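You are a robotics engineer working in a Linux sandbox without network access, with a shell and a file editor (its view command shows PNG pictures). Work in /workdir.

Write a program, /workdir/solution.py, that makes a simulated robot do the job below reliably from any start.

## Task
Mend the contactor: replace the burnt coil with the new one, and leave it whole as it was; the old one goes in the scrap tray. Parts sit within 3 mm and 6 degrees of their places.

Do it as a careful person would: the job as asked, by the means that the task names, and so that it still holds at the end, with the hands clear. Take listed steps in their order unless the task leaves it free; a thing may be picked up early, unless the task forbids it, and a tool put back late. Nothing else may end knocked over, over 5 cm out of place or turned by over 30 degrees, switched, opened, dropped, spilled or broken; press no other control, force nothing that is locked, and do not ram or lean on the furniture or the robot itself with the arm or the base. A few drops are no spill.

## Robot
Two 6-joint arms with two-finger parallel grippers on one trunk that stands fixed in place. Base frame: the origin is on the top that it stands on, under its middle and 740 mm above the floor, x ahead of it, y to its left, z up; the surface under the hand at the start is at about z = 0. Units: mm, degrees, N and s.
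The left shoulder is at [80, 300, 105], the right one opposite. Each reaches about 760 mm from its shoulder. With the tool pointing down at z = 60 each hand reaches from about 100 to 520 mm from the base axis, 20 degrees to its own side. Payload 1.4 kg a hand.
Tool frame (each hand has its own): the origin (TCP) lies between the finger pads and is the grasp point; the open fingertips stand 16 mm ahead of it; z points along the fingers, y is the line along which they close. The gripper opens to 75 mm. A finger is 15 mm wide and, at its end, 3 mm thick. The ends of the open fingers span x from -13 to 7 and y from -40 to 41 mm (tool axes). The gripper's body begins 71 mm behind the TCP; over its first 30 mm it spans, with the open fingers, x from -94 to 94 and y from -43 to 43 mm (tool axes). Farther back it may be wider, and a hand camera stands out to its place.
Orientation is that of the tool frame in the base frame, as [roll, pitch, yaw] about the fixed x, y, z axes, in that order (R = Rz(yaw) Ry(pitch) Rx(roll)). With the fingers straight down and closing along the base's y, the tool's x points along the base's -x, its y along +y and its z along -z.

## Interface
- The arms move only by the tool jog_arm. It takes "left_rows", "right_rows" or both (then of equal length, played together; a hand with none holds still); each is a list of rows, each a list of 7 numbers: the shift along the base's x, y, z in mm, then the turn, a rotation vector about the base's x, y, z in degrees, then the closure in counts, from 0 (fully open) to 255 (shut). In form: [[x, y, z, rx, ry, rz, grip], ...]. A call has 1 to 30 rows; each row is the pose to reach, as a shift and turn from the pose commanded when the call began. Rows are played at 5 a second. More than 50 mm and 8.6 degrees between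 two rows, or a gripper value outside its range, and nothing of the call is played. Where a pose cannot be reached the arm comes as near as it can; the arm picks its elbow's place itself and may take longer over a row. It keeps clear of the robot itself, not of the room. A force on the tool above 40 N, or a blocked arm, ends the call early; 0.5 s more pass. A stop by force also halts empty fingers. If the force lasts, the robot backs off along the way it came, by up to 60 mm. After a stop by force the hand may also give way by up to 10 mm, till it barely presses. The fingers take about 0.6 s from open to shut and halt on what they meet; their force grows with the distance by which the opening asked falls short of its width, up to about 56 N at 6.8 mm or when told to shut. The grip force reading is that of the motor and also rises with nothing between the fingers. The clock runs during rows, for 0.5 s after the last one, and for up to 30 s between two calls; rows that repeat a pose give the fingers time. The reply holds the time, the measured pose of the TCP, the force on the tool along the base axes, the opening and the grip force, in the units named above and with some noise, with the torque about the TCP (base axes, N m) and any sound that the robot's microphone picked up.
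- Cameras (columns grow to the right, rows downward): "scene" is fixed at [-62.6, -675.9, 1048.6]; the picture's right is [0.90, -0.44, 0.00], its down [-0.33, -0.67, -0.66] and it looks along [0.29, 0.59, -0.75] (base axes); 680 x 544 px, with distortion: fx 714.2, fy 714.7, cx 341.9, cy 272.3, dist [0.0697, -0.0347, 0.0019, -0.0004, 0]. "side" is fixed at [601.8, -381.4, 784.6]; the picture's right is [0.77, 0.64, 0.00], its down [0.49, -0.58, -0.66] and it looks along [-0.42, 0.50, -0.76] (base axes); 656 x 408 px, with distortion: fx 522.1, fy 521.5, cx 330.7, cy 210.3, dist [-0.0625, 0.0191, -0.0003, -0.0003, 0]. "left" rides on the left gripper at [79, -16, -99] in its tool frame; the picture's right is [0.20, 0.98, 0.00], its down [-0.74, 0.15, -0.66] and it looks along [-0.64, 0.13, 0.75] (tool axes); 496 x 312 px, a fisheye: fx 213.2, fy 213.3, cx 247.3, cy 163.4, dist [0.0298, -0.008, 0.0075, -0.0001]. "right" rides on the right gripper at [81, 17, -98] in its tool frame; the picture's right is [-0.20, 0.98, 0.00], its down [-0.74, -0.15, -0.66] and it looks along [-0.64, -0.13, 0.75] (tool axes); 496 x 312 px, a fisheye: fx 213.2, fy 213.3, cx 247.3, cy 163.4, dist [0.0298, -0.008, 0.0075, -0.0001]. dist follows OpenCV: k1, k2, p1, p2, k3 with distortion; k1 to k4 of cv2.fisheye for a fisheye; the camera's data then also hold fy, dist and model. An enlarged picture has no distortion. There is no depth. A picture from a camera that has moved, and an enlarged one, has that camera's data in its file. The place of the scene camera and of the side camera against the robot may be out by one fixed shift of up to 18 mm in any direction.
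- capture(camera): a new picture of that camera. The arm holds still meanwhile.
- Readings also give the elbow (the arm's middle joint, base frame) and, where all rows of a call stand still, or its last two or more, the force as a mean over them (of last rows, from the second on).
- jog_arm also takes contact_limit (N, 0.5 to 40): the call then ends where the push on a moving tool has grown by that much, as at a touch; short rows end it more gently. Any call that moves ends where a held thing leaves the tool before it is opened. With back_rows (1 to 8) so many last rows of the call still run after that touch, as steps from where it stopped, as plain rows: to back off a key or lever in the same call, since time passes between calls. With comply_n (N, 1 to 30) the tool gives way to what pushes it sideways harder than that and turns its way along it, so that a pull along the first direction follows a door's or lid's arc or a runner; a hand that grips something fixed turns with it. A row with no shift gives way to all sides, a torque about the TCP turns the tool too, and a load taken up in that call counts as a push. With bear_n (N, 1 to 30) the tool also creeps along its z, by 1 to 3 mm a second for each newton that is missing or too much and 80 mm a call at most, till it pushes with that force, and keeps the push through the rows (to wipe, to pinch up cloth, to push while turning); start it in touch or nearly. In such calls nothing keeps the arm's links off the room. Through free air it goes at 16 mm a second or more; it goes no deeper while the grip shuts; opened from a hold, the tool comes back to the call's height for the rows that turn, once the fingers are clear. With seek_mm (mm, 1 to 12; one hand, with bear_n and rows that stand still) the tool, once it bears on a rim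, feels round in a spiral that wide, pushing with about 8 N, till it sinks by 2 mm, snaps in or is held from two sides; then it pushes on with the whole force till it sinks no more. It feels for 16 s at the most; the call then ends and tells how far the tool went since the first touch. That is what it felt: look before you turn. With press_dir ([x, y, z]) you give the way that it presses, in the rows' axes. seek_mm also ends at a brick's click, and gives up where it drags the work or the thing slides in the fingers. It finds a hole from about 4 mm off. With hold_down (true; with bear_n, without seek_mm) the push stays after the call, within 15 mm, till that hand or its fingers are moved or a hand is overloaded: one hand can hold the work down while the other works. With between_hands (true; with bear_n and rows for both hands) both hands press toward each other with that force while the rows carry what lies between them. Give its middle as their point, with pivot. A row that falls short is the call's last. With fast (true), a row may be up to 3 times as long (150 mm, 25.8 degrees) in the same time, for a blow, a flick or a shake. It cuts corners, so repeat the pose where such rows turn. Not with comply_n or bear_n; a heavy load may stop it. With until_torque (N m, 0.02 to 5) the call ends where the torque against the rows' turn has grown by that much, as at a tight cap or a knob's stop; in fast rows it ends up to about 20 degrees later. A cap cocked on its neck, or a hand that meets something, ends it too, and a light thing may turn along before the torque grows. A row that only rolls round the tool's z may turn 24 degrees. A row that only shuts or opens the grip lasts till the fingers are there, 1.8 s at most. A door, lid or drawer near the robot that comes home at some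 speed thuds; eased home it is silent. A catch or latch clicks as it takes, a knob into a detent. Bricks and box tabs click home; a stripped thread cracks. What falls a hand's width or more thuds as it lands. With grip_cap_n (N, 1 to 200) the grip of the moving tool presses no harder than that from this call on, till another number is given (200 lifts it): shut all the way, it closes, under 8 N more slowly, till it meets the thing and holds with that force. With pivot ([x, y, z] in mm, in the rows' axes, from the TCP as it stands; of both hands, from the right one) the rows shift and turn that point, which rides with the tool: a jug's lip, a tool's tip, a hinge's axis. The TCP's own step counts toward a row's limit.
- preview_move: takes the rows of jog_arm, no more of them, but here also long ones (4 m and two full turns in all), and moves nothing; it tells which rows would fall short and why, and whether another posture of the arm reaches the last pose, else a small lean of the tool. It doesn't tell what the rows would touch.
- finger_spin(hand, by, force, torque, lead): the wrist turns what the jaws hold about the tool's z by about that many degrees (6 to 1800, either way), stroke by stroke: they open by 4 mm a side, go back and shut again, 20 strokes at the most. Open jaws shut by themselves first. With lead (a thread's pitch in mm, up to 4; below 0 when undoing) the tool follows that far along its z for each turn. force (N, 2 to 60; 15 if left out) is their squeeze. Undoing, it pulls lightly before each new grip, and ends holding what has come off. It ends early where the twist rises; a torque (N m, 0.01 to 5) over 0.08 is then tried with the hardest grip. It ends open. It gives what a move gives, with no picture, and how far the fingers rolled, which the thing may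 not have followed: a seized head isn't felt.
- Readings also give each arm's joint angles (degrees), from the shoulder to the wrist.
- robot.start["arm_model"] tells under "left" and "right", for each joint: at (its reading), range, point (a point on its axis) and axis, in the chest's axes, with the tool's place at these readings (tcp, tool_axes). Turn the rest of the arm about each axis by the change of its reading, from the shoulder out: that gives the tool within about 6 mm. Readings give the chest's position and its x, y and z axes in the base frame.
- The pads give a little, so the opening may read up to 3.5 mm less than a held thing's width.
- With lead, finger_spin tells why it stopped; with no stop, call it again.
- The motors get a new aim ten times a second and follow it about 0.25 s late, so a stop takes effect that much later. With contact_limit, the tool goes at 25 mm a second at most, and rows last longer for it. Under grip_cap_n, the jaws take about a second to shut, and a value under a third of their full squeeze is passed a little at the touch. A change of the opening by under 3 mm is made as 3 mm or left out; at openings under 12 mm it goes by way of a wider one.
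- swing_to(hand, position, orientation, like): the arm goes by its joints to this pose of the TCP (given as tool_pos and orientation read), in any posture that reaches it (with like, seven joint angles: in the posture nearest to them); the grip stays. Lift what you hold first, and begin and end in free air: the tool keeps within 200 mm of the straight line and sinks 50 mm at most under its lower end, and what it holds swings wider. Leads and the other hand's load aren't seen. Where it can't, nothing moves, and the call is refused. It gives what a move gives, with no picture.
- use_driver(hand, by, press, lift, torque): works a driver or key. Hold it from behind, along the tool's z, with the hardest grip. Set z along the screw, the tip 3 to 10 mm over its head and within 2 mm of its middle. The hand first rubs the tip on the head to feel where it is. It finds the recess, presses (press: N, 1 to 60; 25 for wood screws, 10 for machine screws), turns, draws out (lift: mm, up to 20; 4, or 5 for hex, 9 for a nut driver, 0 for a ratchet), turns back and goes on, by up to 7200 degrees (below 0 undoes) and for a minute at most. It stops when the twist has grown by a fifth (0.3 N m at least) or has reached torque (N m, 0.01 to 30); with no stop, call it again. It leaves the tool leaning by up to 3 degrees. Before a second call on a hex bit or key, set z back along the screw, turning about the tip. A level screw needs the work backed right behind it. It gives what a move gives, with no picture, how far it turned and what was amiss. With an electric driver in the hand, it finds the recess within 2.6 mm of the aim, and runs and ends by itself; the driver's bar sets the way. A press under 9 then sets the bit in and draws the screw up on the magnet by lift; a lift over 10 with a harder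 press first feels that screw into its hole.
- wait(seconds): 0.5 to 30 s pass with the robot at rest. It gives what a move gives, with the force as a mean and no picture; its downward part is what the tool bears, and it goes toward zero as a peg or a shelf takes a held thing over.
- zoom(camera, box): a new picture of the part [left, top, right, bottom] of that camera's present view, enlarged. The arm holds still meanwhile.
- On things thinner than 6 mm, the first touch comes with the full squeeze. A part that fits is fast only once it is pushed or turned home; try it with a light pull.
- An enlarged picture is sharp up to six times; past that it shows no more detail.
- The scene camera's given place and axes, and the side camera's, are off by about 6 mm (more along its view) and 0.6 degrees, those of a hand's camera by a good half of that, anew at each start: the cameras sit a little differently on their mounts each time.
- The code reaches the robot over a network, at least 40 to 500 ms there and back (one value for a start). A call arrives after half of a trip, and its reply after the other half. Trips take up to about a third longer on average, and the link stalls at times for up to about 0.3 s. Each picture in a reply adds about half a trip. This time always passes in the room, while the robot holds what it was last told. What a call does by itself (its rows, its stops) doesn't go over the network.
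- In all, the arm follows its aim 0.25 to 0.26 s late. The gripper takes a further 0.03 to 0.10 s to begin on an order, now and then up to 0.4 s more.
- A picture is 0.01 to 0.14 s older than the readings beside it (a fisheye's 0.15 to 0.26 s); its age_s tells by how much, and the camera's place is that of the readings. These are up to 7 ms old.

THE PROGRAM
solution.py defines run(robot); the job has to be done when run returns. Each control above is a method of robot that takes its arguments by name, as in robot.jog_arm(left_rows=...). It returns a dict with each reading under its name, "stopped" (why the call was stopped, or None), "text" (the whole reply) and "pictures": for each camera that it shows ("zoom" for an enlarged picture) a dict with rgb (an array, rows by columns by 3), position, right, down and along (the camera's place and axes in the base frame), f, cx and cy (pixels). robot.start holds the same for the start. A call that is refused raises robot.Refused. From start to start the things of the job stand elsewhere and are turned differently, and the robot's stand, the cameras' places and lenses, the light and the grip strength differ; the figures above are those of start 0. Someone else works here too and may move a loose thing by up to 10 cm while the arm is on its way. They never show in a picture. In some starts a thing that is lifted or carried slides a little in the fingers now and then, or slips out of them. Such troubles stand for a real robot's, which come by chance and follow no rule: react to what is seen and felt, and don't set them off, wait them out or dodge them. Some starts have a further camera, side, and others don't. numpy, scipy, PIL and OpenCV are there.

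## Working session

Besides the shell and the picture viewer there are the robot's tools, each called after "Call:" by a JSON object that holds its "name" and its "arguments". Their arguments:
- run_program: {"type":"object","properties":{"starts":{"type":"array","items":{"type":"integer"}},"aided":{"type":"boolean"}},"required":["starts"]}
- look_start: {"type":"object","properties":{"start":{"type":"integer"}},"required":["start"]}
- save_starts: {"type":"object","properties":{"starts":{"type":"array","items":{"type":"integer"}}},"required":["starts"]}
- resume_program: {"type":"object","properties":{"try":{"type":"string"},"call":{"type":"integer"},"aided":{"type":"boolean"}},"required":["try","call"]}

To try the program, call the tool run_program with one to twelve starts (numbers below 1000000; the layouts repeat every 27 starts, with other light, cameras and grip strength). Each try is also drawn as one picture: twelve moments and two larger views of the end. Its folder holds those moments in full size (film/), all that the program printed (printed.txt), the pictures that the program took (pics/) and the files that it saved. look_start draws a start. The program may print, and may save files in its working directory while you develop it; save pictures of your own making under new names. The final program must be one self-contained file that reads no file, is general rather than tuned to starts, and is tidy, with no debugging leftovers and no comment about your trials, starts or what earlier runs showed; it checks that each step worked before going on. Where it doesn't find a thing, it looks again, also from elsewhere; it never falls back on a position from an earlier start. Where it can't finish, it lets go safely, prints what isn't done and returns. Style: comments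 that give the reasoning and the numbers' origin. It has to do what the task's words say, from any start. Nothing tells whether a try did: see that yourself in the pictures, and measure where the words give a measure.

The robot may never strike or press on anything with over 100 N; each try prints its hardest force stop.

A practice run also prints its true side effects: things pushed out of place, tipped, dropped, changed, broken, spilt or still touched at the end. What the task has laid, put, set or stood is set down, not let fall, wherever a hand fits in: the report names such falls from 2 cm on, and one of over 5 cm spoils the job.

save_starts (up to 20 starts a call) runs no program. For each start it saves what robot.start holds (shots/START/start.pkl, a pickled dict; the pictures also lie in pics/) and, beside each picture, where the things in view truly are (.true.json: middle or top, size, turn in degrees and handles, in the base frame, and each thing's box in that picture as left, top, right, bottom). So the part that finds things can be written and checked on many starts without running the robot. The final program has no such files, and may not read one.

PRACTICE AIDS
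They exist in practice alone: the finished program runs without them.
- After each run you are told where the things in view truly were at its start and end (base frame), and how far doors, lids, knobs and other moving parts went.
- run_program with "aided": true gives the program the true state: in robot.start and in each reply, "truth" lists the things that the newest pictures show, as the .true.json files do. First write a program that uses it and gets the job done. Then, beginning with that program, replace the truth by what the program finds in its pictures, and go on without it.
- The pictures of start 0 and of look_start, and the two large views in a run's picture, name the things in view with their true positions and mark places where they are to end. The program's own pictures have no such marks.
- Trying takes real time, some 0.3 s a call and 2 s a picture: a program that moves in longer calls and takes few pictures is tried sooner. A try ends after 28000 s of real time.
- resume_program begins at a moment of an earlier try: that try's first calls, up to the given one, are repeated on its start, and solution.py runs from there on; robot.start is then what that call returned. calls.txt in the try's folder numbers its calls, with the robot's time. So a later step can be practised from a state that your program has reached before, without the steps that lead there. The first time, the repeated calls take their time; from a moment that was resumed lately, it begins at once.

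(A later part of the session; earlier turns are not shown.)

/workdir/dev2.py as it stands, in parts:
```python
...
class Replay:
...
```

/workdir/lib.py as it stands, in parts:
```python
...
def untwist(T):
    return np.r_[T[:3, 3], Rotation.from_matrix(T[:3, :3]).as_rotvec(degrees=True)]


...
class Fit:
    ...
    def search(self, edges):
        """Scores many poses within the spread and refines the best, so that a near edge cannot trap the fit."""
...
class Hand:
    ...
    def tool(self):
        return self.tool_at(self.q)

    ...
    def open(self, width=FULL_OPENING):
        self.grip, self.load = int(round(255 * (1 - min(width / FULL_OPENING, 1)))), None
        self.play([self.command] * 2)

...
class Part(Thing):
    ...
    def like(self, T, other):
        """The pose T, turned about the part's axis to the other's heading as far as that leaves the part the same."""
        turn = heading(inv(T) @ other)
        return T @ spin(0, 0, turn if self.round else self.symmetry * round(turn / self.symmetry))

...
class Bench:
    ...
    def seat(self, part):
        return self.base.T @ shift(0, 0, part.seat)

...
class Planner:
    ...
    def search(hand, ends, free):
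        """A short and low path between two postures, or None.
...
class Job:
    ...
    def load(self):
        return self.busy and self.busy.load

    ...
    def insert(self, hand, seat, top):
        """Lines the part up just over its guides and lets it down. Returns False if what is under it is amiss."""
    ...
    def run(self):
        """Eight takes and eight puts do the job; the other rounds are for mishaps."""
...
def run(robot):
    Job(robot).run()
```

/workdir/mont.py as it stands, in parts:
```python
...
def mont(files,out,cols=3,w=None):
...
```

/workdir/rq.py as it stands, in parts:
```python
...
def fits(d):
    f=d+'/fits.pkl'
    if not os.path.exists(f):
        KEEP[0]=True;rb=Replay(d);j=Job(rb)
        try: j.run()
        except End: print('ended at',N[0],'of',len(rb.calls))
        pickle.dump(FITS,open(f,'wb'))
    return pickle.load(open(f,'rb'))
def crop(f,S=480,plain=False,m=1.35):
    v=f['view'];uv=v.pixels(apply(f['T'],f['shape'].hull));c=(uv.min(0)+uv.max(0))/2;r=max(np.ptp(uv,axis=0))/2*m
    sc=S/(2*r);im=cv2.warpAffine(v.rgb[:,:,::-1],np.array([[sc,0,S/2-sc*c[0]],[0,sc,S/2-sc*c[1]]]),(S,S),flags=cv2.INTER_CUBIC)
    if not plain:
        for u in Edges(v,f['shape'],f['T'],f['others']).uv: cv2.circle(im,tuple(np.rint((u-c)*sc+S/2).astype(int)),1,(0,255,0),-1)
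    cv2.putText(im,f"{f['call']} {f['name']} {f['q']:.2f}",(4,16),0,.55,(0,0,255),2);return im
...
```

```bash
cd /workdir && python3 - <<'E'
import pickle,numpy as np
for k in range(20):
    s=pickle.load(open(f'/workdir/shots/{k}/start.pkl','rb'))
    if k in (0,14): 
        for h in ('left','right'): print(k,h,s['arm_model'][h]['range'],s['arm_model'][h]['at'])
    print(k,s['left_joint angles'],s['right_joint angles'],s['left_orientation'][1],s['right_orientation'][1])
s,c=pickle.load(open('/workdir/runs/026_start14/calls.pkl','rb'))
print(s['arm_model']['right']['range'],s['arm_model']['right']['at'])
for k in (4,5): print([l for l in c[k][2]['text'].split('\n') if 'force' in l and 'right' in l or 'reach' in l or 'right_ft' in l])
E
```

```text
0 left [[-148.0, 173.0], [-88.0, 118.0], [0.0, 0.0], [2.0, 175.0], [-88.0, 88.0], [2.0, 178.0], [-118.0, 118.0]] [0.47, 25.24, 0.0, 76.44, 79.76, 89.44, 0.69]
0 right [[-148.0, 173.0], [-88.0, 118.0], [0.0, 0.0], [2.0, 175.0], [-88.0, 88.0], [2.0, 178.0], [-118.0, 118.0]] [0.41, 26.3, 0.0, 73.65, 81.6, 89.71, 0.72]
0 [0.5, 25.2, 0.0, 76.4, 79.8, 89.4, 0.7] [0.4, 26.3, 0.0, 73.7, 81.6, 89.7, 0.7] -1.4 -1.6
1 [0.5, 25.3, 0.0, 74.7, 80.9, 89.6, 0.6] [0.6, 25.9, 0.0, 73.7, 82.6, 89.6, 0.7] -0.9 -2.2
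2 [0.5, 25.3, 0.0, 76.5, 79.2, 89.5, 0.7] [0.5, 26.3, 0.0, 73.7, 81.9, 89.5, 0.6] -1.1 -2.0
3 [0.5, 25.2, 0.0, 77.2, 78.4, 89.6, 0.6] [0.6, 26.4, 0.0, 73.7, 81.4, 89.5, 0.6] -0.9 -1.5
4 [0.5, 25.3, 0.0, 74.6, 80.6, 89.5, 0.7] [0.5, 26.2, 0.0, 73.7, 82.4, 89.5, -0.5] -0.6 -2.3
5 [0.5, 25.4, 0.0, 76.4, 79.3, 89.5, 0.5] [0.5, 26.3, 0.0, 73.7, 81.6, 89.4, -0.7] -1.1 -1.6
6 [0.5, 25.3, 0.0, 76.6, 79.6, 89.5, 0.6] [0.5, 26.3, 0.0, 73.8, 81.7, 89.6, 0.6] -1.5 -1.8
7 [0.5, 25.2, 0.0, 76.6, 78.9, 89.4, 0.5] [0.5, 26.2, 0.0, 73.9, 81.6, 89.6, 0.7] -0.8 -1.7
8 [0.6, 4.4, 0.0, 99.2, 77.6, 89.8, 0.8] [0.5, 25.5, 0.0, 73.6, 81.9, 89.4, 0.6] -1.1 -0.9
9 [0.5, 25.3, 0.0, 77.8, 77.6, 89.6, 0.6] [0.5, 26.2, 0.0, 73.8, 81.7, 89.4, 0.5] -0.7 -1.8
10 [0.5, 25.3, 0.0, 76.4, 79.1, 89.6, 0.6] [0.5, 26.4, 0.0, 73.6, 82.1, 89.5, 0.6] -0.9 -2.0
11 [0.6, 25.4, 0.0, 75.9, 79.5, 89.5, 0.6] [0.4, 26.3, 0.0, 73.7, 81.8, 89.5, 0.6] -0.8 -1.8
12 [0.5, 25.3, 0.0, 76.5, 79.3, 89.4, 0.5] [0.5, 26.3, 0.0, 73.7, 82.0, 89.4, 0.2] -1.0 -2.0
13 [0.6, 25.3, 0.0, 76.5, 79.2, 89.5, 0.6] [0.5, 26.3, 0.0, 73.7, 81.7, 89.5, 0.6] -1.1 -1.7
14 left [[-148.0, 173.0], [-88.0, 118.0], [0.0, 0.0], [2.0, 175.0], [-88.0, 88.0], [2.0, 178.0], [-118.0, 118.0]] [0.45, 25.15, 0.0, 77.26, 78.43, 89.51, 0.62]
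14 right [[-148.0, 173.0], [-88.0, 118.0], [0.0, 0.0], [2.0, 175.0], [-88.0, 88.0], [2.0, 178.0], [-118.0, 118.0]] [0.63, 23.93, 0.0, 73.68, 78.35, 89.5, 0.66]
14 [0.5, 25.1, 0.0, 77.3, 78.4, 89.5, 0.6] [0.6, 23.9, 0.0, 73.7, 78.3, 89.5, 0.7] -0.8 4.0
15 [0.5, 25.3, 0.0, 76.6, 78.7, 89.6, 0.6] [0.5, 26.3, 0.0, 73.8, 81.8, 89.5, 0.6] -0.6 -1.9
16 [0.5, 25.4, 0.0, 76.5, 79.4, 89.6, 0.5] [0.5, 26.3, 0.0, 73.7, 81.8, 89.5, 0.7] -1.2 -1.9
17 [0.5, 25.2, 0.0, 76.5, 79.0, 89.5, 0.6] [0.5, 26.2, 0.0, 73.6, 82.0, 89.7, 0.6] -0.7 -1.9
18 [0.5, 25.2, 0.0, 76.5, 79.1, 89.6, 0.7] [0.6, 26.3, 0.0, 73.6, 81.9, 89.5, 0.6] -0.9 -1.9
19 [0.5, 25.3, 0.0, 76.1, 80.3, 89.6, 0.5] [0.4, 26.4, 0.0, 73.6, 82.1, 89.7, 0.9] -1.6 -2.1
[[-148.0, 173.0], [-88.0, 118.0], [0.0, 0.0], [2.0, 175.0], [-88.0, 88.0], [2.0, 178.0], [-118.0, 118.0]] [0.63, 23.93, 0.0, 73.68, 78.35, 89.5, 0.66]
['right_contact_force: [-2.4, -0.7, -1.8]', 'right_ft_torque: [0.0, -0.13, -0.02]', 'right_grip_force: 0.0']
['right_contact_force: [-0.4, 0.2, -2.2]', 'right_ft_torque: [0.02, -0.21, 0.0]', 'right_grip_force: 0.1']
```

```bash
cd /workdir && grep -v "fit \|gap\|route\|nudge" runs/026_start12/log.txt | awk -F'[][]' '$2>=70 && $2<=218' | cut -c1-150 | head -60; grep "fit SPRING\|fit CARR" runs/026_start12/log.txt | awk -F'[][]' '$2>=85 && $2<=125' | cut -c1-100 | head -24
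```

```text
[70]   lower 25.0 held=True z -0.4 F [1.7 0.2 3.5]
[72]   straight r to [ 400.  -379.2  119.5] short [-0.5  0.3  0.4  0.2  0.2 -0.3] F [-0.9 -0.3  0.1] w 74.7
[73] > take carrier table t=158.9
[73]   taking left q=[ 54.  25.  80.  64. 102.  47.] grasp=[ -5.   0.  36.   0. -15.   0.] w=40 (45, 30, 60)
[73]   in seat carrier True [0. 0. 0. 0. 0. 0.]
[77] > find carrier t=173.1
[77] > pick_out left carrier   t=173.1
[83] > pick_out right carrier    t=198.1
[102] > pick_out right carrier    t=244.6
[105] > pick_out right carrier    t=249.0
[107] > pick_out right carrier    t=249.0
[109] > pick_out right carrier    t=255.5
[112] > pick_out right carrier    t=259.6
[115] > pick_out right carrier    t=272.8
[117] > take spring table t=272.8
[117]   taking right q=[48. 18. 95. 54. 92. 15.] grasp=[ -5.  -3.  22.   4. -15.  30.] w=30 (30, 25, 50)
[117]   in seat spring True [0. 0. 0. 0. 0. 0.]
[120] > find spring t=284.5
[120] > pick_out right spring   t=284.5
[125] > pick_out right spring    t=294.9
[144] > pick_out right spring    t=335.5
[147] > pick_out right spring    t=339.2
[149] > pick_out right spring    t=344.2
[152] > pick_out right spring    t=348.1
[156] > pick_out right spring    t=356.5
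[158] > pick_out right spring    t=363.1
[181] > pick_out right spring    t=412.2
[184] > pick_out right spring    t=416.9
[187] > pick_out right spring    t=420.6
[189] > pick_out right spring    t=425.6
[190] > pick_out right spring    t=425.6
[193] > pick_out right spring    t=431.0
[196] > pick_out right spring    t=434.8
[200] > pick_out right spring    t=444.0
[205] > pick_out right spring    t=452.7
[207] > pick_out right spring    t=459.2
[208] > pick_out right spring    t=459.2
[211] > pick_out right spring    t=468.2
[212] !! TROUBLE in find: the spring was not found
[212] > recover  t=468.2
[213] > find spring t=472.1
[213] > pick_out right spring   t=472.1
[218] > take spring table t=472.1
[218] !! TROUBLE in taking: no hand can get at the spring
[218] > recover  t=472.1
[85]     fit CARRIER q=0.23 n=481 f=969 d=[ 0.6 -0.5 -0.6 -0.8  0.3 -1.8]
[85]     fit CARRIER q=0.27 n=444 f=969 d=[-6.  -3.8  0.9 -8.1  9.1 -5. ]
[103]     fit CARRIER q=0.24 n=233 f=834 d=[-1.4 -1.  -2.8  3.6 -1.3 -3.2]
[103]     fit CARRIER q=0.21 n=250 f=834 d=[-0.7  0.4 -0.6  0.6 -1.4 -1.4]
[103]     fit CARRIER q=0.26 n=238 f=834 d=[-0.5  1.7 -1.8  0.1 -3.  -0. ]
[103]     fit CARRIER q=0.23 n=248 f=834 d=[-2.  -1.9 -5.2 -1.  -1.6 -1.1]
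[103]     fit CARRIER q=0.20 n=240 f=834 d=[-1.   1.7  2.5  0.2 -1.1 -2.4]
[106]     fit CARRIER q=0.00 n=0 f=617 d=[ 0. -0.  0.  0.  0. -0.]
[106]     fit CARRIER q=0.00 n=0 f=617 d=[-0.  0.  0.  0.  0. -0.]
[106]     fit CARRIER q=0.00 n=0 f=617 d=[ 0.  0.  0.  0.  0. -0.]
[106]     fit CARRIER q=0.00 n=0 f=617 d=[ 0.  0.  0.  0.  0. -0.]
[106]     fit CARRIER q=0.00 n=0 f=617 d=[-0.  0.  0.  0.  0. -0.]
[106]     fit CARRIER q=0.38 n=488 f=617 d=[ 2.2  2.7 -0.8  0.1  0.  -6.2]
[106]     fit CARRIER q=0.39 n=488 f=617 d=[-2.2 -2.7 -0.7 -0.1 -0.  -6.2]
[106]     fit CARRIER q=0.40 n=488 f=617 d=[ 1.4  3.1 -0.8  0.1  0.1  8.7]
[106]     fit CARRIER q=0.40 n=488 f=617 d=[-1.4 -3.1 -0.8 -0.1 -0.1  8.7]
[108]     fit CARRIER q=0.00 n=0 f=502 d=[ 0.  0.  0.  0.  0. -0.]
[108]     fit CARRIER q=0.00 n=0 f=502 d=[ 0.  0.  0.  0.  0. -0.]
[108]     fit CARRIER q=0.00 n=0 f=502 d=[ 0.  0.  0.  0.  0. -0.]
[108]     fit CARRIER q=0.00 n=0 f=502 d=[ 0.  0.  0.  0.  0. -0.]
[108]     fit CARRIER q=0.00 n=0 f=502 d=[ 0.  0.  0.  0.  0. -0.]
[110]     fit CARRIER q=0.00 n=0 f=515 d=[-0.  0.  0. -0.  0.  0.]
[110]     fit CARRIER q=0.00 n=0 f=515 d=[-0.  0.  0. -0.  0.  0.]
[110]     fit CARRIER q=0.00 n=0 f=515 d=[ 0.  0.  0. -0.  0.  0.]
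```

View /workdir/runs/026_start12/film.png

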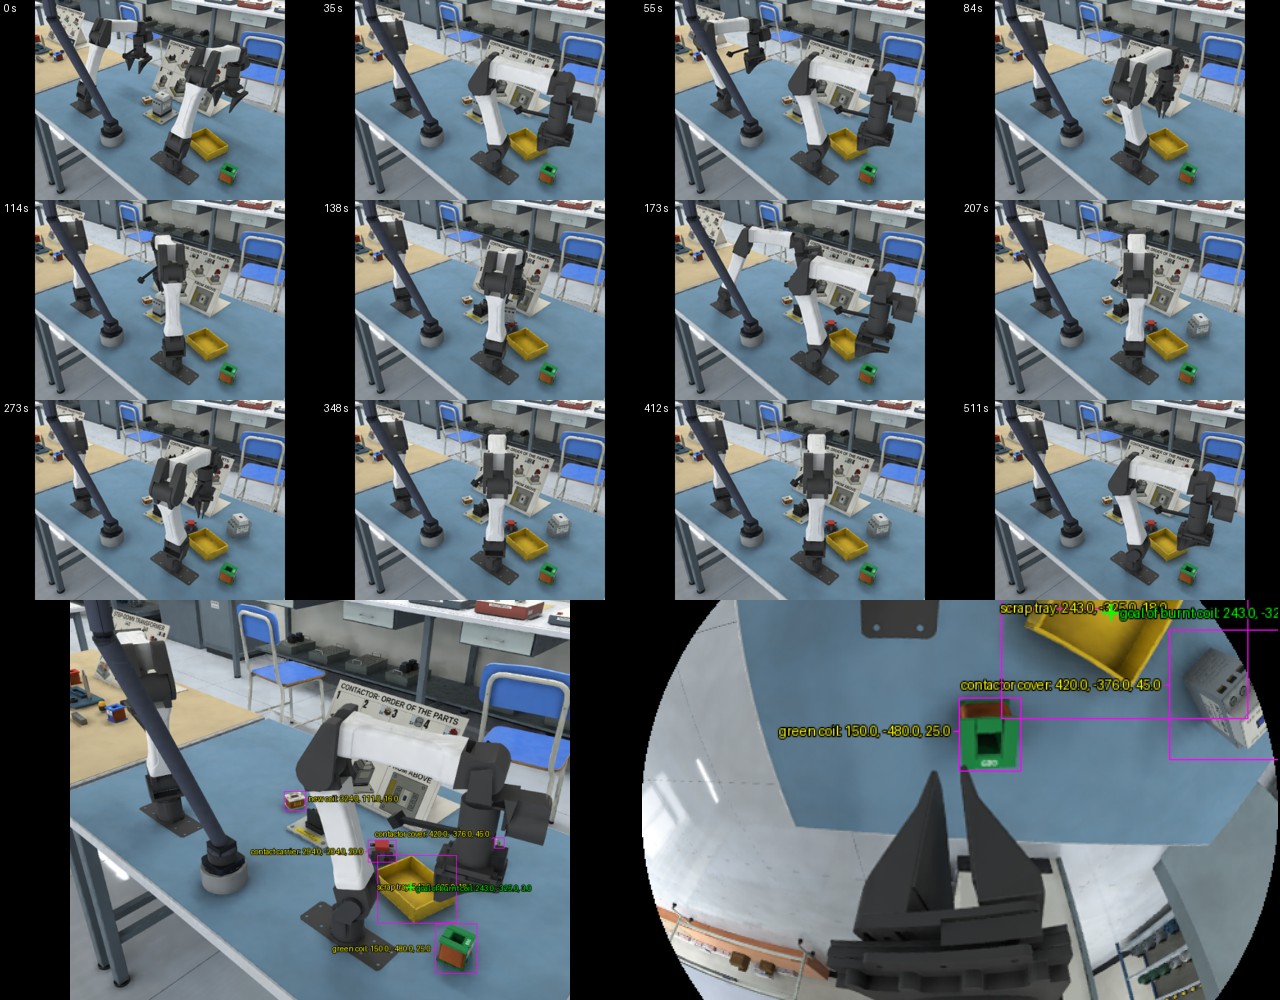

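```bash
cd /workdir && awk -F'[][]' '$2>=44 && $2<=66' runs/026_start12/log.txt | grep -v "gap" | cut -c1-160; ls runs/026_start12/pics/*.png | awk -F'[/_]' '$5>=50 && $5<=85' | xargs -n1 basename | tr '\n' ' '
```

```text
[44]     fit NEW_COIL q=0.84 n=652 f=1231 d=[-0.3 -0.1  1.3 -0.1  0.1  0. ]
[44]     fit NEW_COIL q=0.84 n=652 f=1231 d=[-0.3 -0.8  1.1 -0.2  0.1  0. ]
[44] > take cover table t=98.7
[44]   taking right q=[49. 18. 92. 61. 99. 45.] grasp=[ -5.   0.  60.   0. -15.   0.] w=56 (60, 95, 75)
[44]   in seat cover True [0. 0. 0. 0. 0. 0.]
[44]   route left n=74 top=190
[45]   route right n=78 top=167
[48]     fit BASE q=0.96 n=521 f=508 d=[ 1.6 -3.9 -0.7 -0.6  0.4 -0.3]
[48]     fit COVER q=0.97 n=590 f=508 d=[-0.3 -0.1  0.4  0.1  0.5 -0.1]
[49]   straight r to [281.4 -18.8 144.2] short [ 1.2  0.3 -1.4 -0.2 -0.1 -0.1] F [1.3 1.3 0.2] w 75.0
[50]   straight r to [281.4 -18.8  86.2] short [-0.5 -0.4  2.   0.1 -0.1  0.1] F [-0.5 -0.3 -0.4] w 75.0
[50] > steer right cover    t=120.9
[51]     fit BASE q=0.97 n=553 f=372 d=[ 0.6  0.6 -0.2 -0.   0.  -0.1]
[51]     fit COVER q=0.97 n=632 f=372 d=[-0.2 -0.2  0.1 -0.   0.1 -0.2]
[52]   shut w 55.5
[53]   straight r to [281.4 -18.9  91.3] short [ 0.4 -0.4  6.8  0.  -0.1 -0.1] F [-3.7 -6.  -7. ] w 55.5
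[54]   bear 6 z 85.0 lean 0.7 F [-1.2 -2.9 -8.4] M [0.86, -0.35, 0.15]
[55] !! jog_arm None ['heard: pop']
[55]   bear 9 z 99.5 lean 1.0 F [ 1.7  0.9 -1.4] M [-0.04, 0.07, -0.12]
[56]   straight r to [281.4 -18.9 179.3] short [ 0.7  1.5  3.4  0.4 -0.6 -0.3] F [-1.7 -1.3 -3.2] w 55.8
[57]     fit COVER q=0.22 n=620 f=388 d=[ 1.3 -0.8 -2.  -0.7 -1.3 -0.7]
[57]     fit COVER q=0.20 n=626 f=388 d=[ 2.4  1.6 -2.3  1.2 -4.1  1.3]
[57]     fit COVER q=0.93 n=612 f=388 d=[ -0.5  -0.6 -16.   -0.4   0.4  -0.4]
[57]     fit BASE q=0.96 n=534 f=388 d=[-0.6 -1.1  0.1  0.   0.2  0. ]
[57] > put right table t=132.3
[57]   leaving table [ 310. -188.    0.    0.    0.   30.] q=[ 22.   0. 113.  54.  85. -12.] hold=[ -5.5  -0.   85.7   0.4 -15.4   0.5]
[57]   route right n=41 top=191
[59]     fit COVER q=0.85 n=599 f=577 d=[-6.8 -0.1  0.7 -0.1  4.6  0.3]
[60] > put right table t=138.5
[60]   leaving table [ 406. -380.    0.    0.    0.  -30.] q=[-11.  14.  98.  51.  95.  15.] hold=[ -5.6  -0.1  84.9   0.5 -20.    0.1]
[60]   route right n=39 top=160
[63]     fit COVER q=0.93 n=612 f=555 d=[-0.1  0.1 -0.1  0.1  0.1  0.1]
[64] > set_down right  t=147.6
[65]   straight r to [ 401.1 -377.2   92.9] short [ 0.9  1.1  7.7  0.5 -1.3  0.3] F [ 3.1 -0.8 -0.3] w 55.8
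051_zoom.png 055_zoom.png 056_zoom.png 057_zoom.png 063_zoom.png 067_zoom.png 074_zoom.png 077_zoom.png 078_right.png 082_zoom.png 083_right.png 
```

```bash
cd /workdir && python3 - <<'E'
import glob,re,numpy as np
for d in sorted(glob.glob('runs/02[2-6]*')):
    out=[];g=None
    for l in open(d+'/log.txt'):
        m=re.search(r'> take (\w+)',l)
        if m: part=m.group(1)
        m=re.search(r'(grasp|hold)=\[(.*?)\]',l)
        if m:
            v=np.array(m.group(2).split(),float)
            if m.group(1)=='hold' and g is not None and (np.linalg.norm((v-g)[:3])>4 or abs(v[4]-g[4])>5 and part!='spring'): out.append(f"{l.split(']')[0][1:]} {part} {(v-g)[[0,2,4]].round()}")
            g=v
        if 'left the tool' in l and 'TROUBLE' in l: out.append(f"{l.split(']')[0][1:]} {part} OUT in {l.split('TROUBLE in ')[1].split(':')[0]}")
    if out: print(d[5:],out)
E
grep "fit SPRING" runs/026_start12/log.txt | awk -F'[][]' '$2>=120' | grep "q=0.[5-9]" | cut -c1-100 | head -24; python3 - <<'E'
import sys;sys.path.insert(0,'/workdir')
from rq import *
F=fits('runs/026_start12');ims=[]
for c in (120,121,218):
    G=[f for f in F if f['call']==c and f['name']=='SPRING']
    if G: f=max(G,key=lambda f:f['q']);ims.append(crop(f,420,m=2.4));print(c,untwist(f['view'].T@f['T']).round(1))
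mont(ims,'v/a.png',3)
E
```

```text
022_start0 ['58 cover OUT in straight', '168 new [-1.  4.  0.]']
023_start3 ['811 cover [-4. 21. -4.]']
023_start4 ['101 carrier OUT in put']
025_start1 ['71 cover [ 3. 19. -4.]']
026_start12 ['57 cover [-0. 26. -0.]']
026_start16 ['155 burnt OUT in straight']
026_start4 ['317 spring [-8.  4. -1.]']
[121]     fit SPRING q=0.64 n=18 f=350 d=[  1.7   6.8  20.   12.1 -15.4  -1.1]
[121]     fit SPRING q=0.60 n=132 f=350 d=[  0.6   9.2 -14.3   3.   16.1  -8.2]
[121]     fit SPRING q=0.63 n=17 f=350 d=[-1.2  1.3 13.4  1.4 11.8  0.4]
[126]     fit SPRING q=0.66 n=237 f=412 d=[  7.4   3.3  -7.4   3.1 -15.5  -3.1]
[127]     fit SPRING q=0.54 n=376 f=991 d=[ 1.6  2.8 -0.4 11.5 -6.9 -0.4]
[153]     fit SPRING q=0.54 n=228 f=704 d=[  8.3   0.7  -3.9   2.3 -26.4  -2.5]
[154]     fit SPRING q=0.54 n=359 f=1004 d=[  2.6   0.3   0.5   1.  -10.2   0.5]
[197]     fit SPRING q=0.52 n=229 f=717 d=[ 11.5  -4.8  -8.2 -13.5 -23.3  -2.8]
[198]     fit SPRING q=0.54 n=367 f=1007 d=[  2.    0.6   2.3   2.7 -10.8   2.5]
[201]     fit SPRING q=0.56 n=139 f=1067 d=[ 6.1  3.8  1.8 13.  -7.1  0.9]
[201]     fit SPRING q=0.64 n=62 f=1067 d=[  2.4  -9.4   2.3   1.7 -18.9  -2.4]
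[202]     fit SPRING q=0.65 n=346 f=1067 d=[  8.5  -2.1  -8.4 -14.1  -5.6   1.6]
[202]     fit SPRING q=0.62 n=355 f=1067 d=[  6.6 -10.7 -11.8 -16.    6.7   0.3]
[203]     fit SPRING q=0.66 n=348 f=1320 d=[ 4.4  0.5 -4.9 -1.5 -1.5  5.6]
[203]     fit SPRING q=0.64 n=349 f=1320 d=[ 1.5  0.2 -1.7 -0.1 -0.4  5.2]
[214]     fit SPRING q=0.56 n=15 f=534 d=[13.7  5.8 -2.4 -0.  -0.3 -0. ]
[216]     fit SPRING q=0.63 n=183 f=534 d=[ 2.1  1.  14.5  2.3 19.  -0.4]
[216]     fit SPRING q=0.56 n=177 f=534 d=[ -3.4  -0.   -4.4 -11.6  13.7  -0.8]
[216]     fit SPRING q=0.61 n=201 f=534 d=[ 1.9  3.3  8.3 17.2  8.3  0.1]
[216]     fit SPRING q=0.56 n=198 f=534 d=[ -4.    1.4   5.9 -13.5 -11.8   0. ]
[216]     fit SPRING q=0.68 n=105 f=534 d=[ -1.2   3.9   6.5   6.2 -22.2   0.1]
[216]     fit SPRING q=0.55 n=179 f=534 d=[ -1.8   5.    8.1 -18.9   3.1   0.3]
[216]     fit SPRING q=0.69 n=107 f=534 d=[-0.2 -6.3 -2.2 -6.1 19.3 -1. ]
[216]     fit SPRING q=0.68 n=121 f=534 d=[-7.7 -3.3  3.6  6.6 18.1 -0.3]
Giving up (no hand can get at the spring). Not done: burnt coil into the scrap tray, new coil into its seat, spring into its seat, carrier into its seat, cover into its seat.
120 [285.8 -17.8  48.4   0.5  -0.4  -0.1]
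121 [268.2 -43.2  20.8 -20.9 130.4 113.4]
218 [286.6 -33.3  67.  -20.9 139.7 102. ]
```

View /workdir/v/a.png

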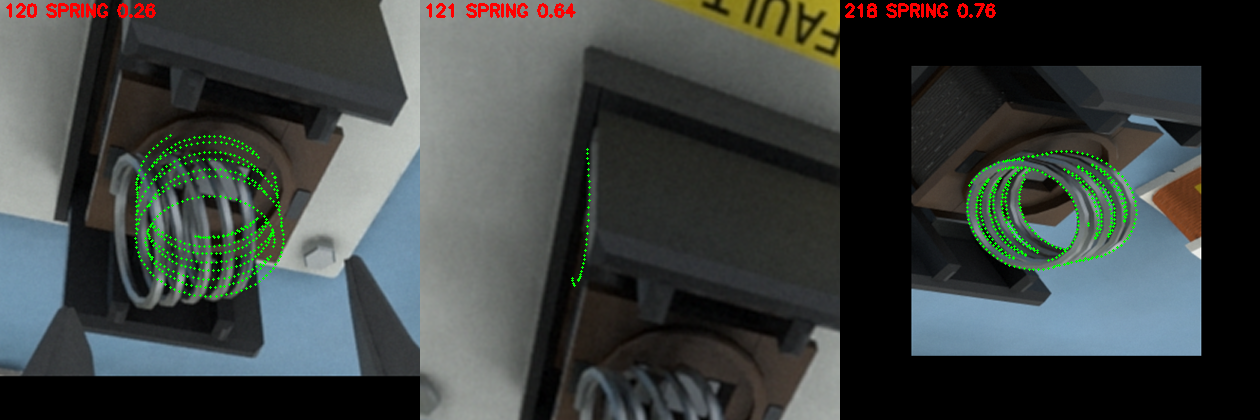

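```bash
cd /workdir && cat > sq.py <<'E'
"""sequence of a run"""
import sys,re
for d in sys.argv[1:]:
    o=[]
    for l in open(d+'/log.txt'):
        n=l.split(']')[0][1:]
        m=re.search(r'> (take|find) (\w+)',l)
        if m: o.append(f"| {n}{'?' if m.group(1)=='find' else ' '}{m.group(2)[:4]}")
        m=re.search(r'leaving (\w+)',l)
        if m: o.append(m.group(1)[:2])
        if 'TROUBLE' in l: o.append('!!')
        m=re.search(r'in seat .* False (.*)',l)
        if m and len(o) and o[-1]=='se': o.append(re.sub(r'\s+',' ',m.group(1)))
    print(d[5:],' '.join(o))
E
python3 sq.py runs/026_start{4,9,11,13,16,17,18,19}; awk -F'[][]' '$2>=152 && $2<=164' runs/026_start18/log.txt | cut -c1-130 | tail -14
```

```text
026_start4 | 31?scra | 45?new | 52 cove ta | 84 carr ta | 108 spri ta | 135 burn tr | 178 new se | 254 spri se [-0.8 -0.9 1.8 -3.2 0.5 -0. ] | 302 spri se [-3.4 -0.8 1.5 -3.4 8. -0. ] | 343 spri se | 410 carr se | 453 cove se
026_start9 | 31?scra | 40?new | 45 cove ta | 74 carr ta | 103 spri ta | 132 burn tr | 155 new ta | 189 new ta | 218 new se | 269 spri se [ 0. -0.9 1.4 -4.8 3.8 0. ] | 312 spri se [-1. -2.1 2. -5.5 4.5 -0. ] | 350 spri se | 389 carr se | 433 cove se
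026_start11 | 31?scra | 43?new | 50 cove ta | 80 carr ta | 107 spri ta | 135 burn tr | 159 new se | 195 spri se [-1.6 -0.1 2.2 -0.6 6.1 0. ] | 256 spri se | 360 carr se | 399 cove se
026_start13 | 31?scra | 37?new | 105 cove ta | 131 carr ta | 157 spri ta | 187 burn tr | 213 new ta | 244 new se | 294 spri | 300?spri | 329 spri se [-0.3 -0.2 1.2 1.7 5.2 0. ] | 369 spri se | 407 carr se | 446 cove se
026_start16 | 31?scra | 43?new | 50 cove ta | 80 carr ta | 115 spri ta | 142 burn !! | 158?burn | 160 burn tr | 188 new | 192?new | 194 new se | 242 spri se | 339 carr se | 388 cove se
026_start17 | 31?scra | 37?new | 44 cove ta | 74 carr ta | 105 spri ta | 135 burn tr | 165 new se | 205 spri se !! se | 357 carr se | 403 cove se
026_start18 | 31?scra | 37?new | 44 cove ta | 71 carr ta | 99 spri ta | 127 burn tr | 154 new !! | 164?new | 166 new se | 221 spri se | 261 carr se | 306 cove | 310?cove | 312 cove se
026_start19 | 31?scra | 44?new | 52 cove ta | 83 carr ta | 110 spri ta | 137 burn tr | 166 new se | 208 spri se [-0.1 0.6 1.1 3.7 4.6 0. ] | 309 spri se [-0.6 1. 1.5 3.9 4.6 -0. ] | 347 spri se | 433 carr se | 465 cove se
[154]   taking left q=[ 33.  18. 106.  37.  78. -27.] grasp=[  6.  -0.  24.  31.  -0. 177.] w=46 (35, 15, 66)
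[154]   route right n=54 top=167
[155]   route left n=73 top=165
[159]     fit NEW_COIL q=0.86 n=626 f=583 d=[0.  3.5 2.2 0.  1.2 0.1]
[159]     gap 2.66 -0.19
[160]   straight l to [370.9  83.9  59.2] short [-0.7  0.2 -1.3  0.1  0.2  0. ] F [-1.8 -0.1 -1.3] w 65.5
[161]   straight l to [370.9  83.9  26.2] short [-0.8 -0.  -7.3  0.1  0.4 -0.2] F [ 1.9 -2.2  4.9] w 65.5
[161] > steer left new coil    t=342.8
[162]     fit NEW_COIL q=0.21 n=657 f=529 d=[-0.3  0.1 -0.6  0.2  0.   0.2]
[162] !! TROUBLE in steer: the work is not seen
[162] > recover  t=342.8
[164]   straight l to [371.8  84.2  60.5] short [-0.   0.2 -0.6  0.1  0.2 -0. ] F [-1.   0.8 -0.9] w 65.5
[164] > find new coil t=347.1
[164] > pick_out left new coil   t=347.1
```

```bash
cd /workdir && grep -v "nudge\|fit BASE\|gap\|route" runs/026_start19/log.txt | awk -F'[][]' '$2>=225 && $2<=348' | cut -c1-110 | grep -v "fit SPRING.*d=\[ *-\?0\.[0-3] *-\?0\.[0-3]* *-\?0" | head -44; python3 - <<'E'
import sys;sys.path.insert(0,'/workdir')
from rq import *
ims=[]
for d,cs in (('19',(309,347,433)),('13',(369,407))):
    F=fits('runs/026_start'+d)
    for c in cs:
        G=[f for f in F if f['call']==c and f['name']=='SPRING']
        if G: f=G[-1];ims.append(crop(f,420,plain=True,m=1.6))
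mont(ims,'v/a.png',3)
E
```

```text
[225]     fit SPRING q=0.87 n=594 f=565 d=[ 1.2  0.4  0.1  0.2  0.1 -0.2]
[225]   in seat new coil True [ 0.3 -0.5 -0.  -0.6 -0.3 -0.3]
[225] > put left seat t=421.8
[225]   leaving seat [320.  77.  48.   0.   0.  -4.] q=[ 42.  10. 105.  53.  92.   4.] hold=[ -4.4   2.9  22.4
[227] > insert left   t=430.1
[227] > steer left spring    t=430.1
[228]     fit SPRING q=0.53 n=583 f=466 d=[ 4.5 -2.4  1.3  0.8  0.3  0.1]
[228]     fit SPRING q=0.33 n=602 f=466 d=[ 2.6 -2.6 10.6  3.6  7.4 -0.8]
[228] > steer left spring    t=430.1
[229]     fit SPRING q=0.67 n=591 f=465 d=[ 0.2 -0.1  9.9 -0.2 -0.1 -0.6]
[229]     fit SPRING q=0.55 n=573 f=465 d=[ 4.6 -2.2 11.6 -0.6  0.2  0.5]
[230]   straight l to [316.1  80.2  76.3] short [-0.2 -0.5 -0.3  0.   0.   0. ] F [-0.4  0.4 -0.7] w 28.9
[235]     fit SPRING q=0.81 n=585 f=443 d=[ 0.   0.   0.   0.3 -0.2 -0. ]
[241]   lower 6.3 held=True z 50.0 F [-0.7  0.6 -0.8]
[244]   feel z 49.9
[249]   lower 4.9 held=True z 49.4 F [-1.1  1.4 -0.5]
[250]     fit SPRING q=0.75 n=576 f=435 d=[-0.9  0.6  0.6  0.9  2.1 -0.2]
[250] > steer left spring    t=459.4
[253]     fit SPRING q=0.81 n=584 f=446 d=[ 0.5 -0.2 -0.4  0.8 -0.4 -0.1]
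[259]   lower 6.1 held=True z 50.4 F [-0.9  0.8 -0.9]
[262]   feel z 50.3
[267]   lower 5.3 held=True z 50.2 F [-0.1  0.7 -0.5]
[268]     fit SPRING q=0.78 n=578 f=436 d=[-0.4  0.3  0.4 -0.2  0.2 -0.2]
[268] > steer left spring    t=483.1
[279]   lower 6.2 held=True z 50.3 F [-1.4  3.1 -1.4]
[282]   feel z 50.1
[287]   lower 5.1 held=True z 50.0 F [-1.4  1.6 -2.1]
[288]     fit SPRING q=0.83 n=569 f=434 d=[-0.4  0.   0.3 -0.6  0.9 -0. ]
[288] > steer left spring    t=509.1
[291]     fit SPRING q=0.85 n=579 f=448 d=[ 0.8 -0.3 -0.5  0.8 -0.6 -0. ]
[297]   lower 5.8 held=True z 49.5 F [-2.5  2.5 -1. ]
[300]   feel z 49.7
[305]   lower 4.7 held=True z 49.0 F [-1.5  2.  -2.7]
[306]     fit SPRING q=0.80 n=577 f=436 d=[-1.3  0.6  0.4  1.4  4.6 -0.1]
[308]   straight l to [318.5  79.4 100.7] short [-1.2  1.1 -1.1  0.2  0.1  0.1] F [-0.9  0.6 -0.7] w 48.9
[309]     fit SPRING q=0.87 n=575 f=490 d=[-0.4  0.4 -0.   0.4 -0.8  0.3]
[309]   in seat new coil True [ 0.3 -0.5 -0.  -0.6 -0.3 -0.3]
[309]   in seat spring False [-0.1  0.6  1.1  3.7  4.6  0. ]
[309] > take spring seat t=537.7
[309]   taking left q=[41. 16. 98. 60. 93.  7.] grasp=[ -5.   3.  22.  -4. -15. -30.] w=30 (30, 25, 50)
[312]     fit SPRING q=0.82 n=575 f=492 d=[-0.9  0.6  0.8  0.2 -0.1 -0.2]
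[313]   straight l to [316.8  79.5 102.2] short [-1.   0.3 -1.6  0.1  0.3  0. ] F [ 0.6  1.1 -0.6] w 48.9
[314]   straight l to [316.8  79.5  74.2] short [-0.2  0.5 -0.5  0.1 -0.2 -0.1] F [-1.1  0.6 -0.7] w 48.9
[314] > steer left spring    t=545.3
The contactor is mended, and the burnt coil is in the scrap tray.
The contactor is mended, and the burnt coil is in the scrap tray.
```

View /workdir/v/a.png

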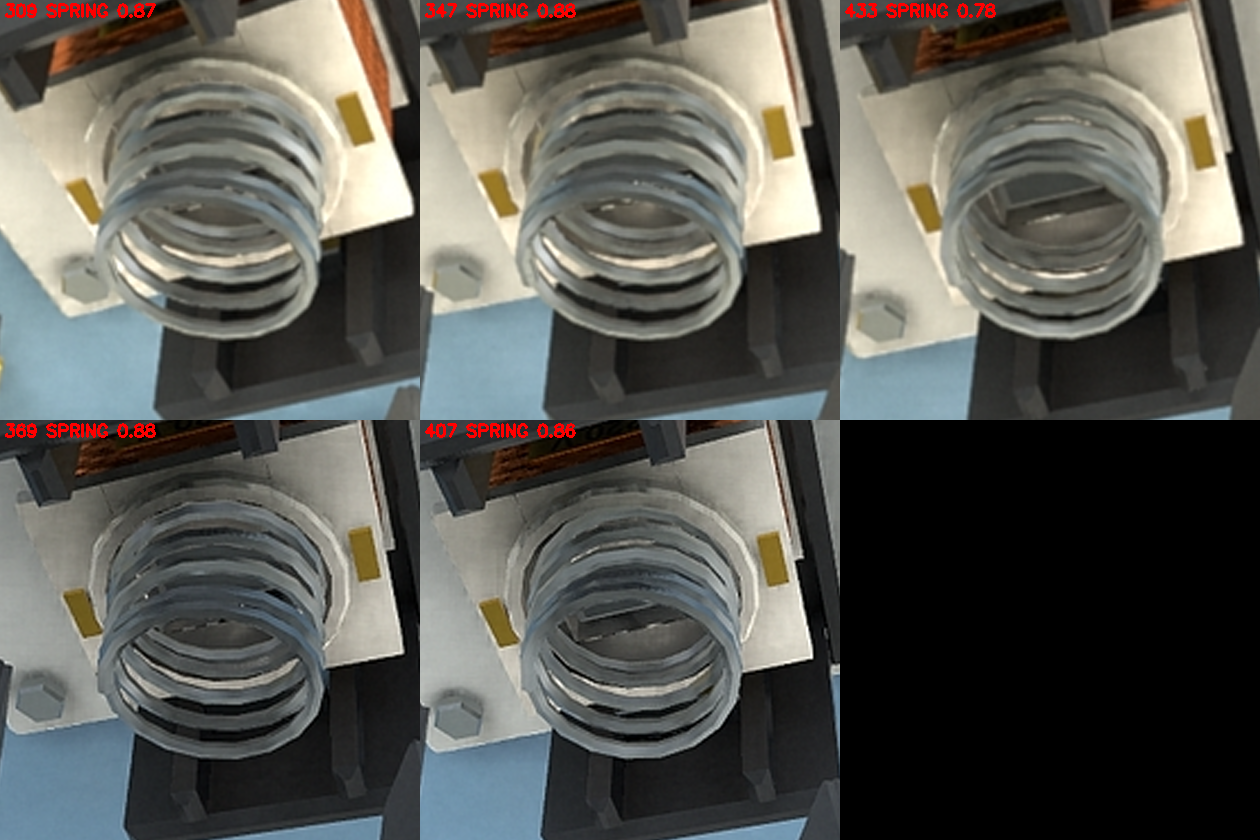

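```bash
cd /workdir && cat > t35.py <<'E'
from dev2 import *
import sys
def rel(j,T,ref): return untwist(inv(ref)@j.bench.spring.like(T,ref))[:5].round(1)
for d in sys.argv[1:]:
    rb=Replay('runs/'+d);j=Job(rb);b=j.bench;out=[]
    sh,lo,lk=Hand.shut,Hand.lower,Job.look
    def shut(h,f):
        if f==20 and not out and b.spring.T[2,3]>40: out.append(f'{d} {h.name} first {rel(j,b.spring.T,b.seat(b.spring))}')
        sh(h,f)
    def lower(h,most,push=10):
        a=rel(j,h.tool@h.hold,b.seat(b.spring));r=lo(h,most,push)
        if h.load is b.spring and abs(a[0])<9 and a[2]>4: out.append(f'  {N[0]} from {a} to {rel(j,h.tool@h.hold,b.seat(b.spring))}')
        return r
    def look(s,h,t=None,*a):
        r=lk(s,h,t,*a)
        if len(out)>1 and '=>' not in out[-1] and (h.load is b.spring): out[-1]+=f' => {rel(j,h.tool@h.hold,b.seat(b.spring))}'
        elif len(out)>1 and 'free' not in out[-1] and t is b.spring: out[-1]+=f' free {rel(j,t.T,b.seat(b.spring))} coil {rel(j,b.new.T,b.seat(b.new))[:2]}'
        return r
    Hand.shut,Hand.lower,Job.look=shut,lower,look
    try: j.run()
    except End: pass
    Hand.shut,Hand.lower,Job.look=sh,lo,lk
    print('\n'.join(out),flush=True)
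E
export OMP_NUM_THREADS=1 OPENBLAS_NUM_THREADS=1; (python3 t35.py 026_start{19,15,18} > v/p1.txt & python3 t35.py 026_start{11,4,13} > v/p2.txt; wait); cat v/p1.txt v/p2.txt | grep -v mended | sed 's/  */ /g; s/\[ /[/g; s/ \]/]/g'
```

```text
026_start19 left first [0.8 -0.3 -0.3 -0. -1.1]
 241 from [-0.3 0.4 5.8 0.6 -0.6] to [-0.5 0.4 2. 1.4 0.3] => [-1. 0.8 2. 2.3 2.6]
 259 from [-0.2 0.5 5.6 0.6 -0.1] to [0.1 0.7 2.4 1.3 0.6] => [-1. 1.1 2.5 1.9 1.3]
 279 from [-0.7 -0.8 5.7 1.7 0.9] to [-1.1 -0.1 2.3 2.5 1.7] => [-1.4 0.4 2.1 2.4 3.1]
 297 from [0.5 -0.2 5.3 0.4 -0.3] to [1.4 -0.4 1.5 1.1 0.4] => [0.3 0.1 1.1 3.4 5.3] free [-0.1 0.6 1.1 3.8 4.5] coil [0.3 -0.5]
 335 from [-0. 0.5 4.7 0. -0.5] to [2.1 0.9 1.1 0.9 0.2] => [0.5 0.5 0.8 3.6 4.7] free [-0.6 1. 1.5 3.9 4.5] coil [-0.4 0.]
 380 from [0. 0.6 4.9 0.9 -2.6] to [0.1 0.6 2.2 1.5 -1.9] => [-0.9 0.4 2. 1.7 0.7]
 399 from [-1.1 0.8 6.6 0.3 0.4] to [-1.5 1.9 1.7 1.3 1.3] => [-1.3 1.2 1.7 1.8 1.9]
 421 from [-0.7 -1. 4.9 1.5 0.9] to [-0.8 -0.8 2.5 2.1 1.6] => [0.6 -0. -0.1 2.9 1.6] free [-0.3 0.1 -0.3 0.7 -0.3] coil [-0.6 0.5]
026_start15 right first [-0. -0.5 0. 0.4 -0.9]
 220 from [-0.4 -0.1 6.5 -0.6 -0.7] to [-0.3 0.1 1.5 -1.4 0.1] => [-0.6 -0.3 1.2 -3. 4.6] free [-1.3 -0.2 0.3 -0. -0.1] coil [-0.7 -0.6]
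026_start18 right first [0.1 -0.4 0.1 -0.1 -0.8]
 248 from [0.4 -0.5 5.4 -0.2 0.1] to [0.2 -1.3 2. -0.9 0.7] => [0.8 -0.3 -0.1 -0.5 1.5] free [0.6 -0.3 -0.1 -0.1 -0.3] coil [0.3 -0.7]
026_start11 right first [0.1 -0. 0.3 0. -0.9]
 223 from [-0.7 0.3 5.6 -0.6 -0.] to [-1.8 0.9 2.3 -1.2 0.4] => [-0.6 0.1 2.2 -1.9 2.5]
 244 from [0.3 1.2 6.4 1. 0.2] to [0.6 1. 1.1 0.1 0.9] => [0.1 0.5 1.3 -1.5 4.4] free [-1.6 0. 2.2 -0.3 6.1] coil [0.2 0.1]
 284 from [-0.6 -0.5 6.2 -0.4 0.4] to [-0.8 -0.3 2. -1. 1.] => [-0.7 -0.8 1.9 -2.1 3.1]
 309 from [0.1 1.1 6. 0.6 0.8] to [-0.1 0.8 1.8 -0.1 1.4] => [-0.2 0.7 2.2 -0.3 2.1]
 330 from [-0. -0.6 6.8 0.1 1.7] to [0.4 -1. 1. -1. 2.5] => [-0.3 -0.8 1.7 -3.5 6.3]
 348 from [0.3 -0.1 5. 1.4 1.7] to [-0.6 0.5 0.2 0.8 2.3] => [0.8 0.3 0.1 -0. 1.7] free [-0.2 -0.4 0.6 -0.3 -0.] coil [-0.7 -0.3]
026_start4 right first [0.5 0. 0.2 0.8 -1.]
 290 from [0.6 -0.1 5.8 -0.9 -0.9] to [-0.1 -1.3 1.6 -2.1 0.5] => [0.9 -0.6 0.5 -3.6 -1.9] free [-0.8 -0.9 1.8 -3.2 0.5] coil [0.5 0.4]
 331 from [-0.2 0.6 4.8 -0.2 -0.4] to [-1.1 -1.4 -0.5 -0.9 0.3] => [-2.1 -0.3 0.1 -1.8 2.5] free [-3.4 -0.8 1.5 -3.5 8.] coil [-0.9 0.3]
 374 from [-0.5 0.2 6.4 0.6 -3.1] to [-0.4 -2.2 3.1 -0.5 -1.9] => [-0.1 -0.4 2.1 -2.7 2.3]
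 398 from [0. 0.9 5.4 0.8 2.3] to [-0.2 -0.6 1.2 -0.1 3.4] => [0.2 1.1 0.6 0.9 3.] free [0.2 0.9 0.4 0.2 0.1] coil [-0.6 0.4]
026_start13 left first [0.1 -0.1 0.2 -0.2 -0.6]
 357 from [-0.5 0.3 4.4 -0.2 -0.1] to [-0.8 -0.8 2.5 0.4 0.6] => [0.2 -0.5 0.9 2.5 4.5] free [-0.3 -0.2 1.2 1.9 5.2] coil [0.2 -0.3]
 394 from [0.5 -0.1 4.9 0.1 -0.5] to [1. 0.7 2.2 0.5 0.2] => [0.5 0.1 -0.1 1.1 1.6] free [0.4 0.3 -0.3 -0.8 -0.3] coil [-0. -0.1]
```

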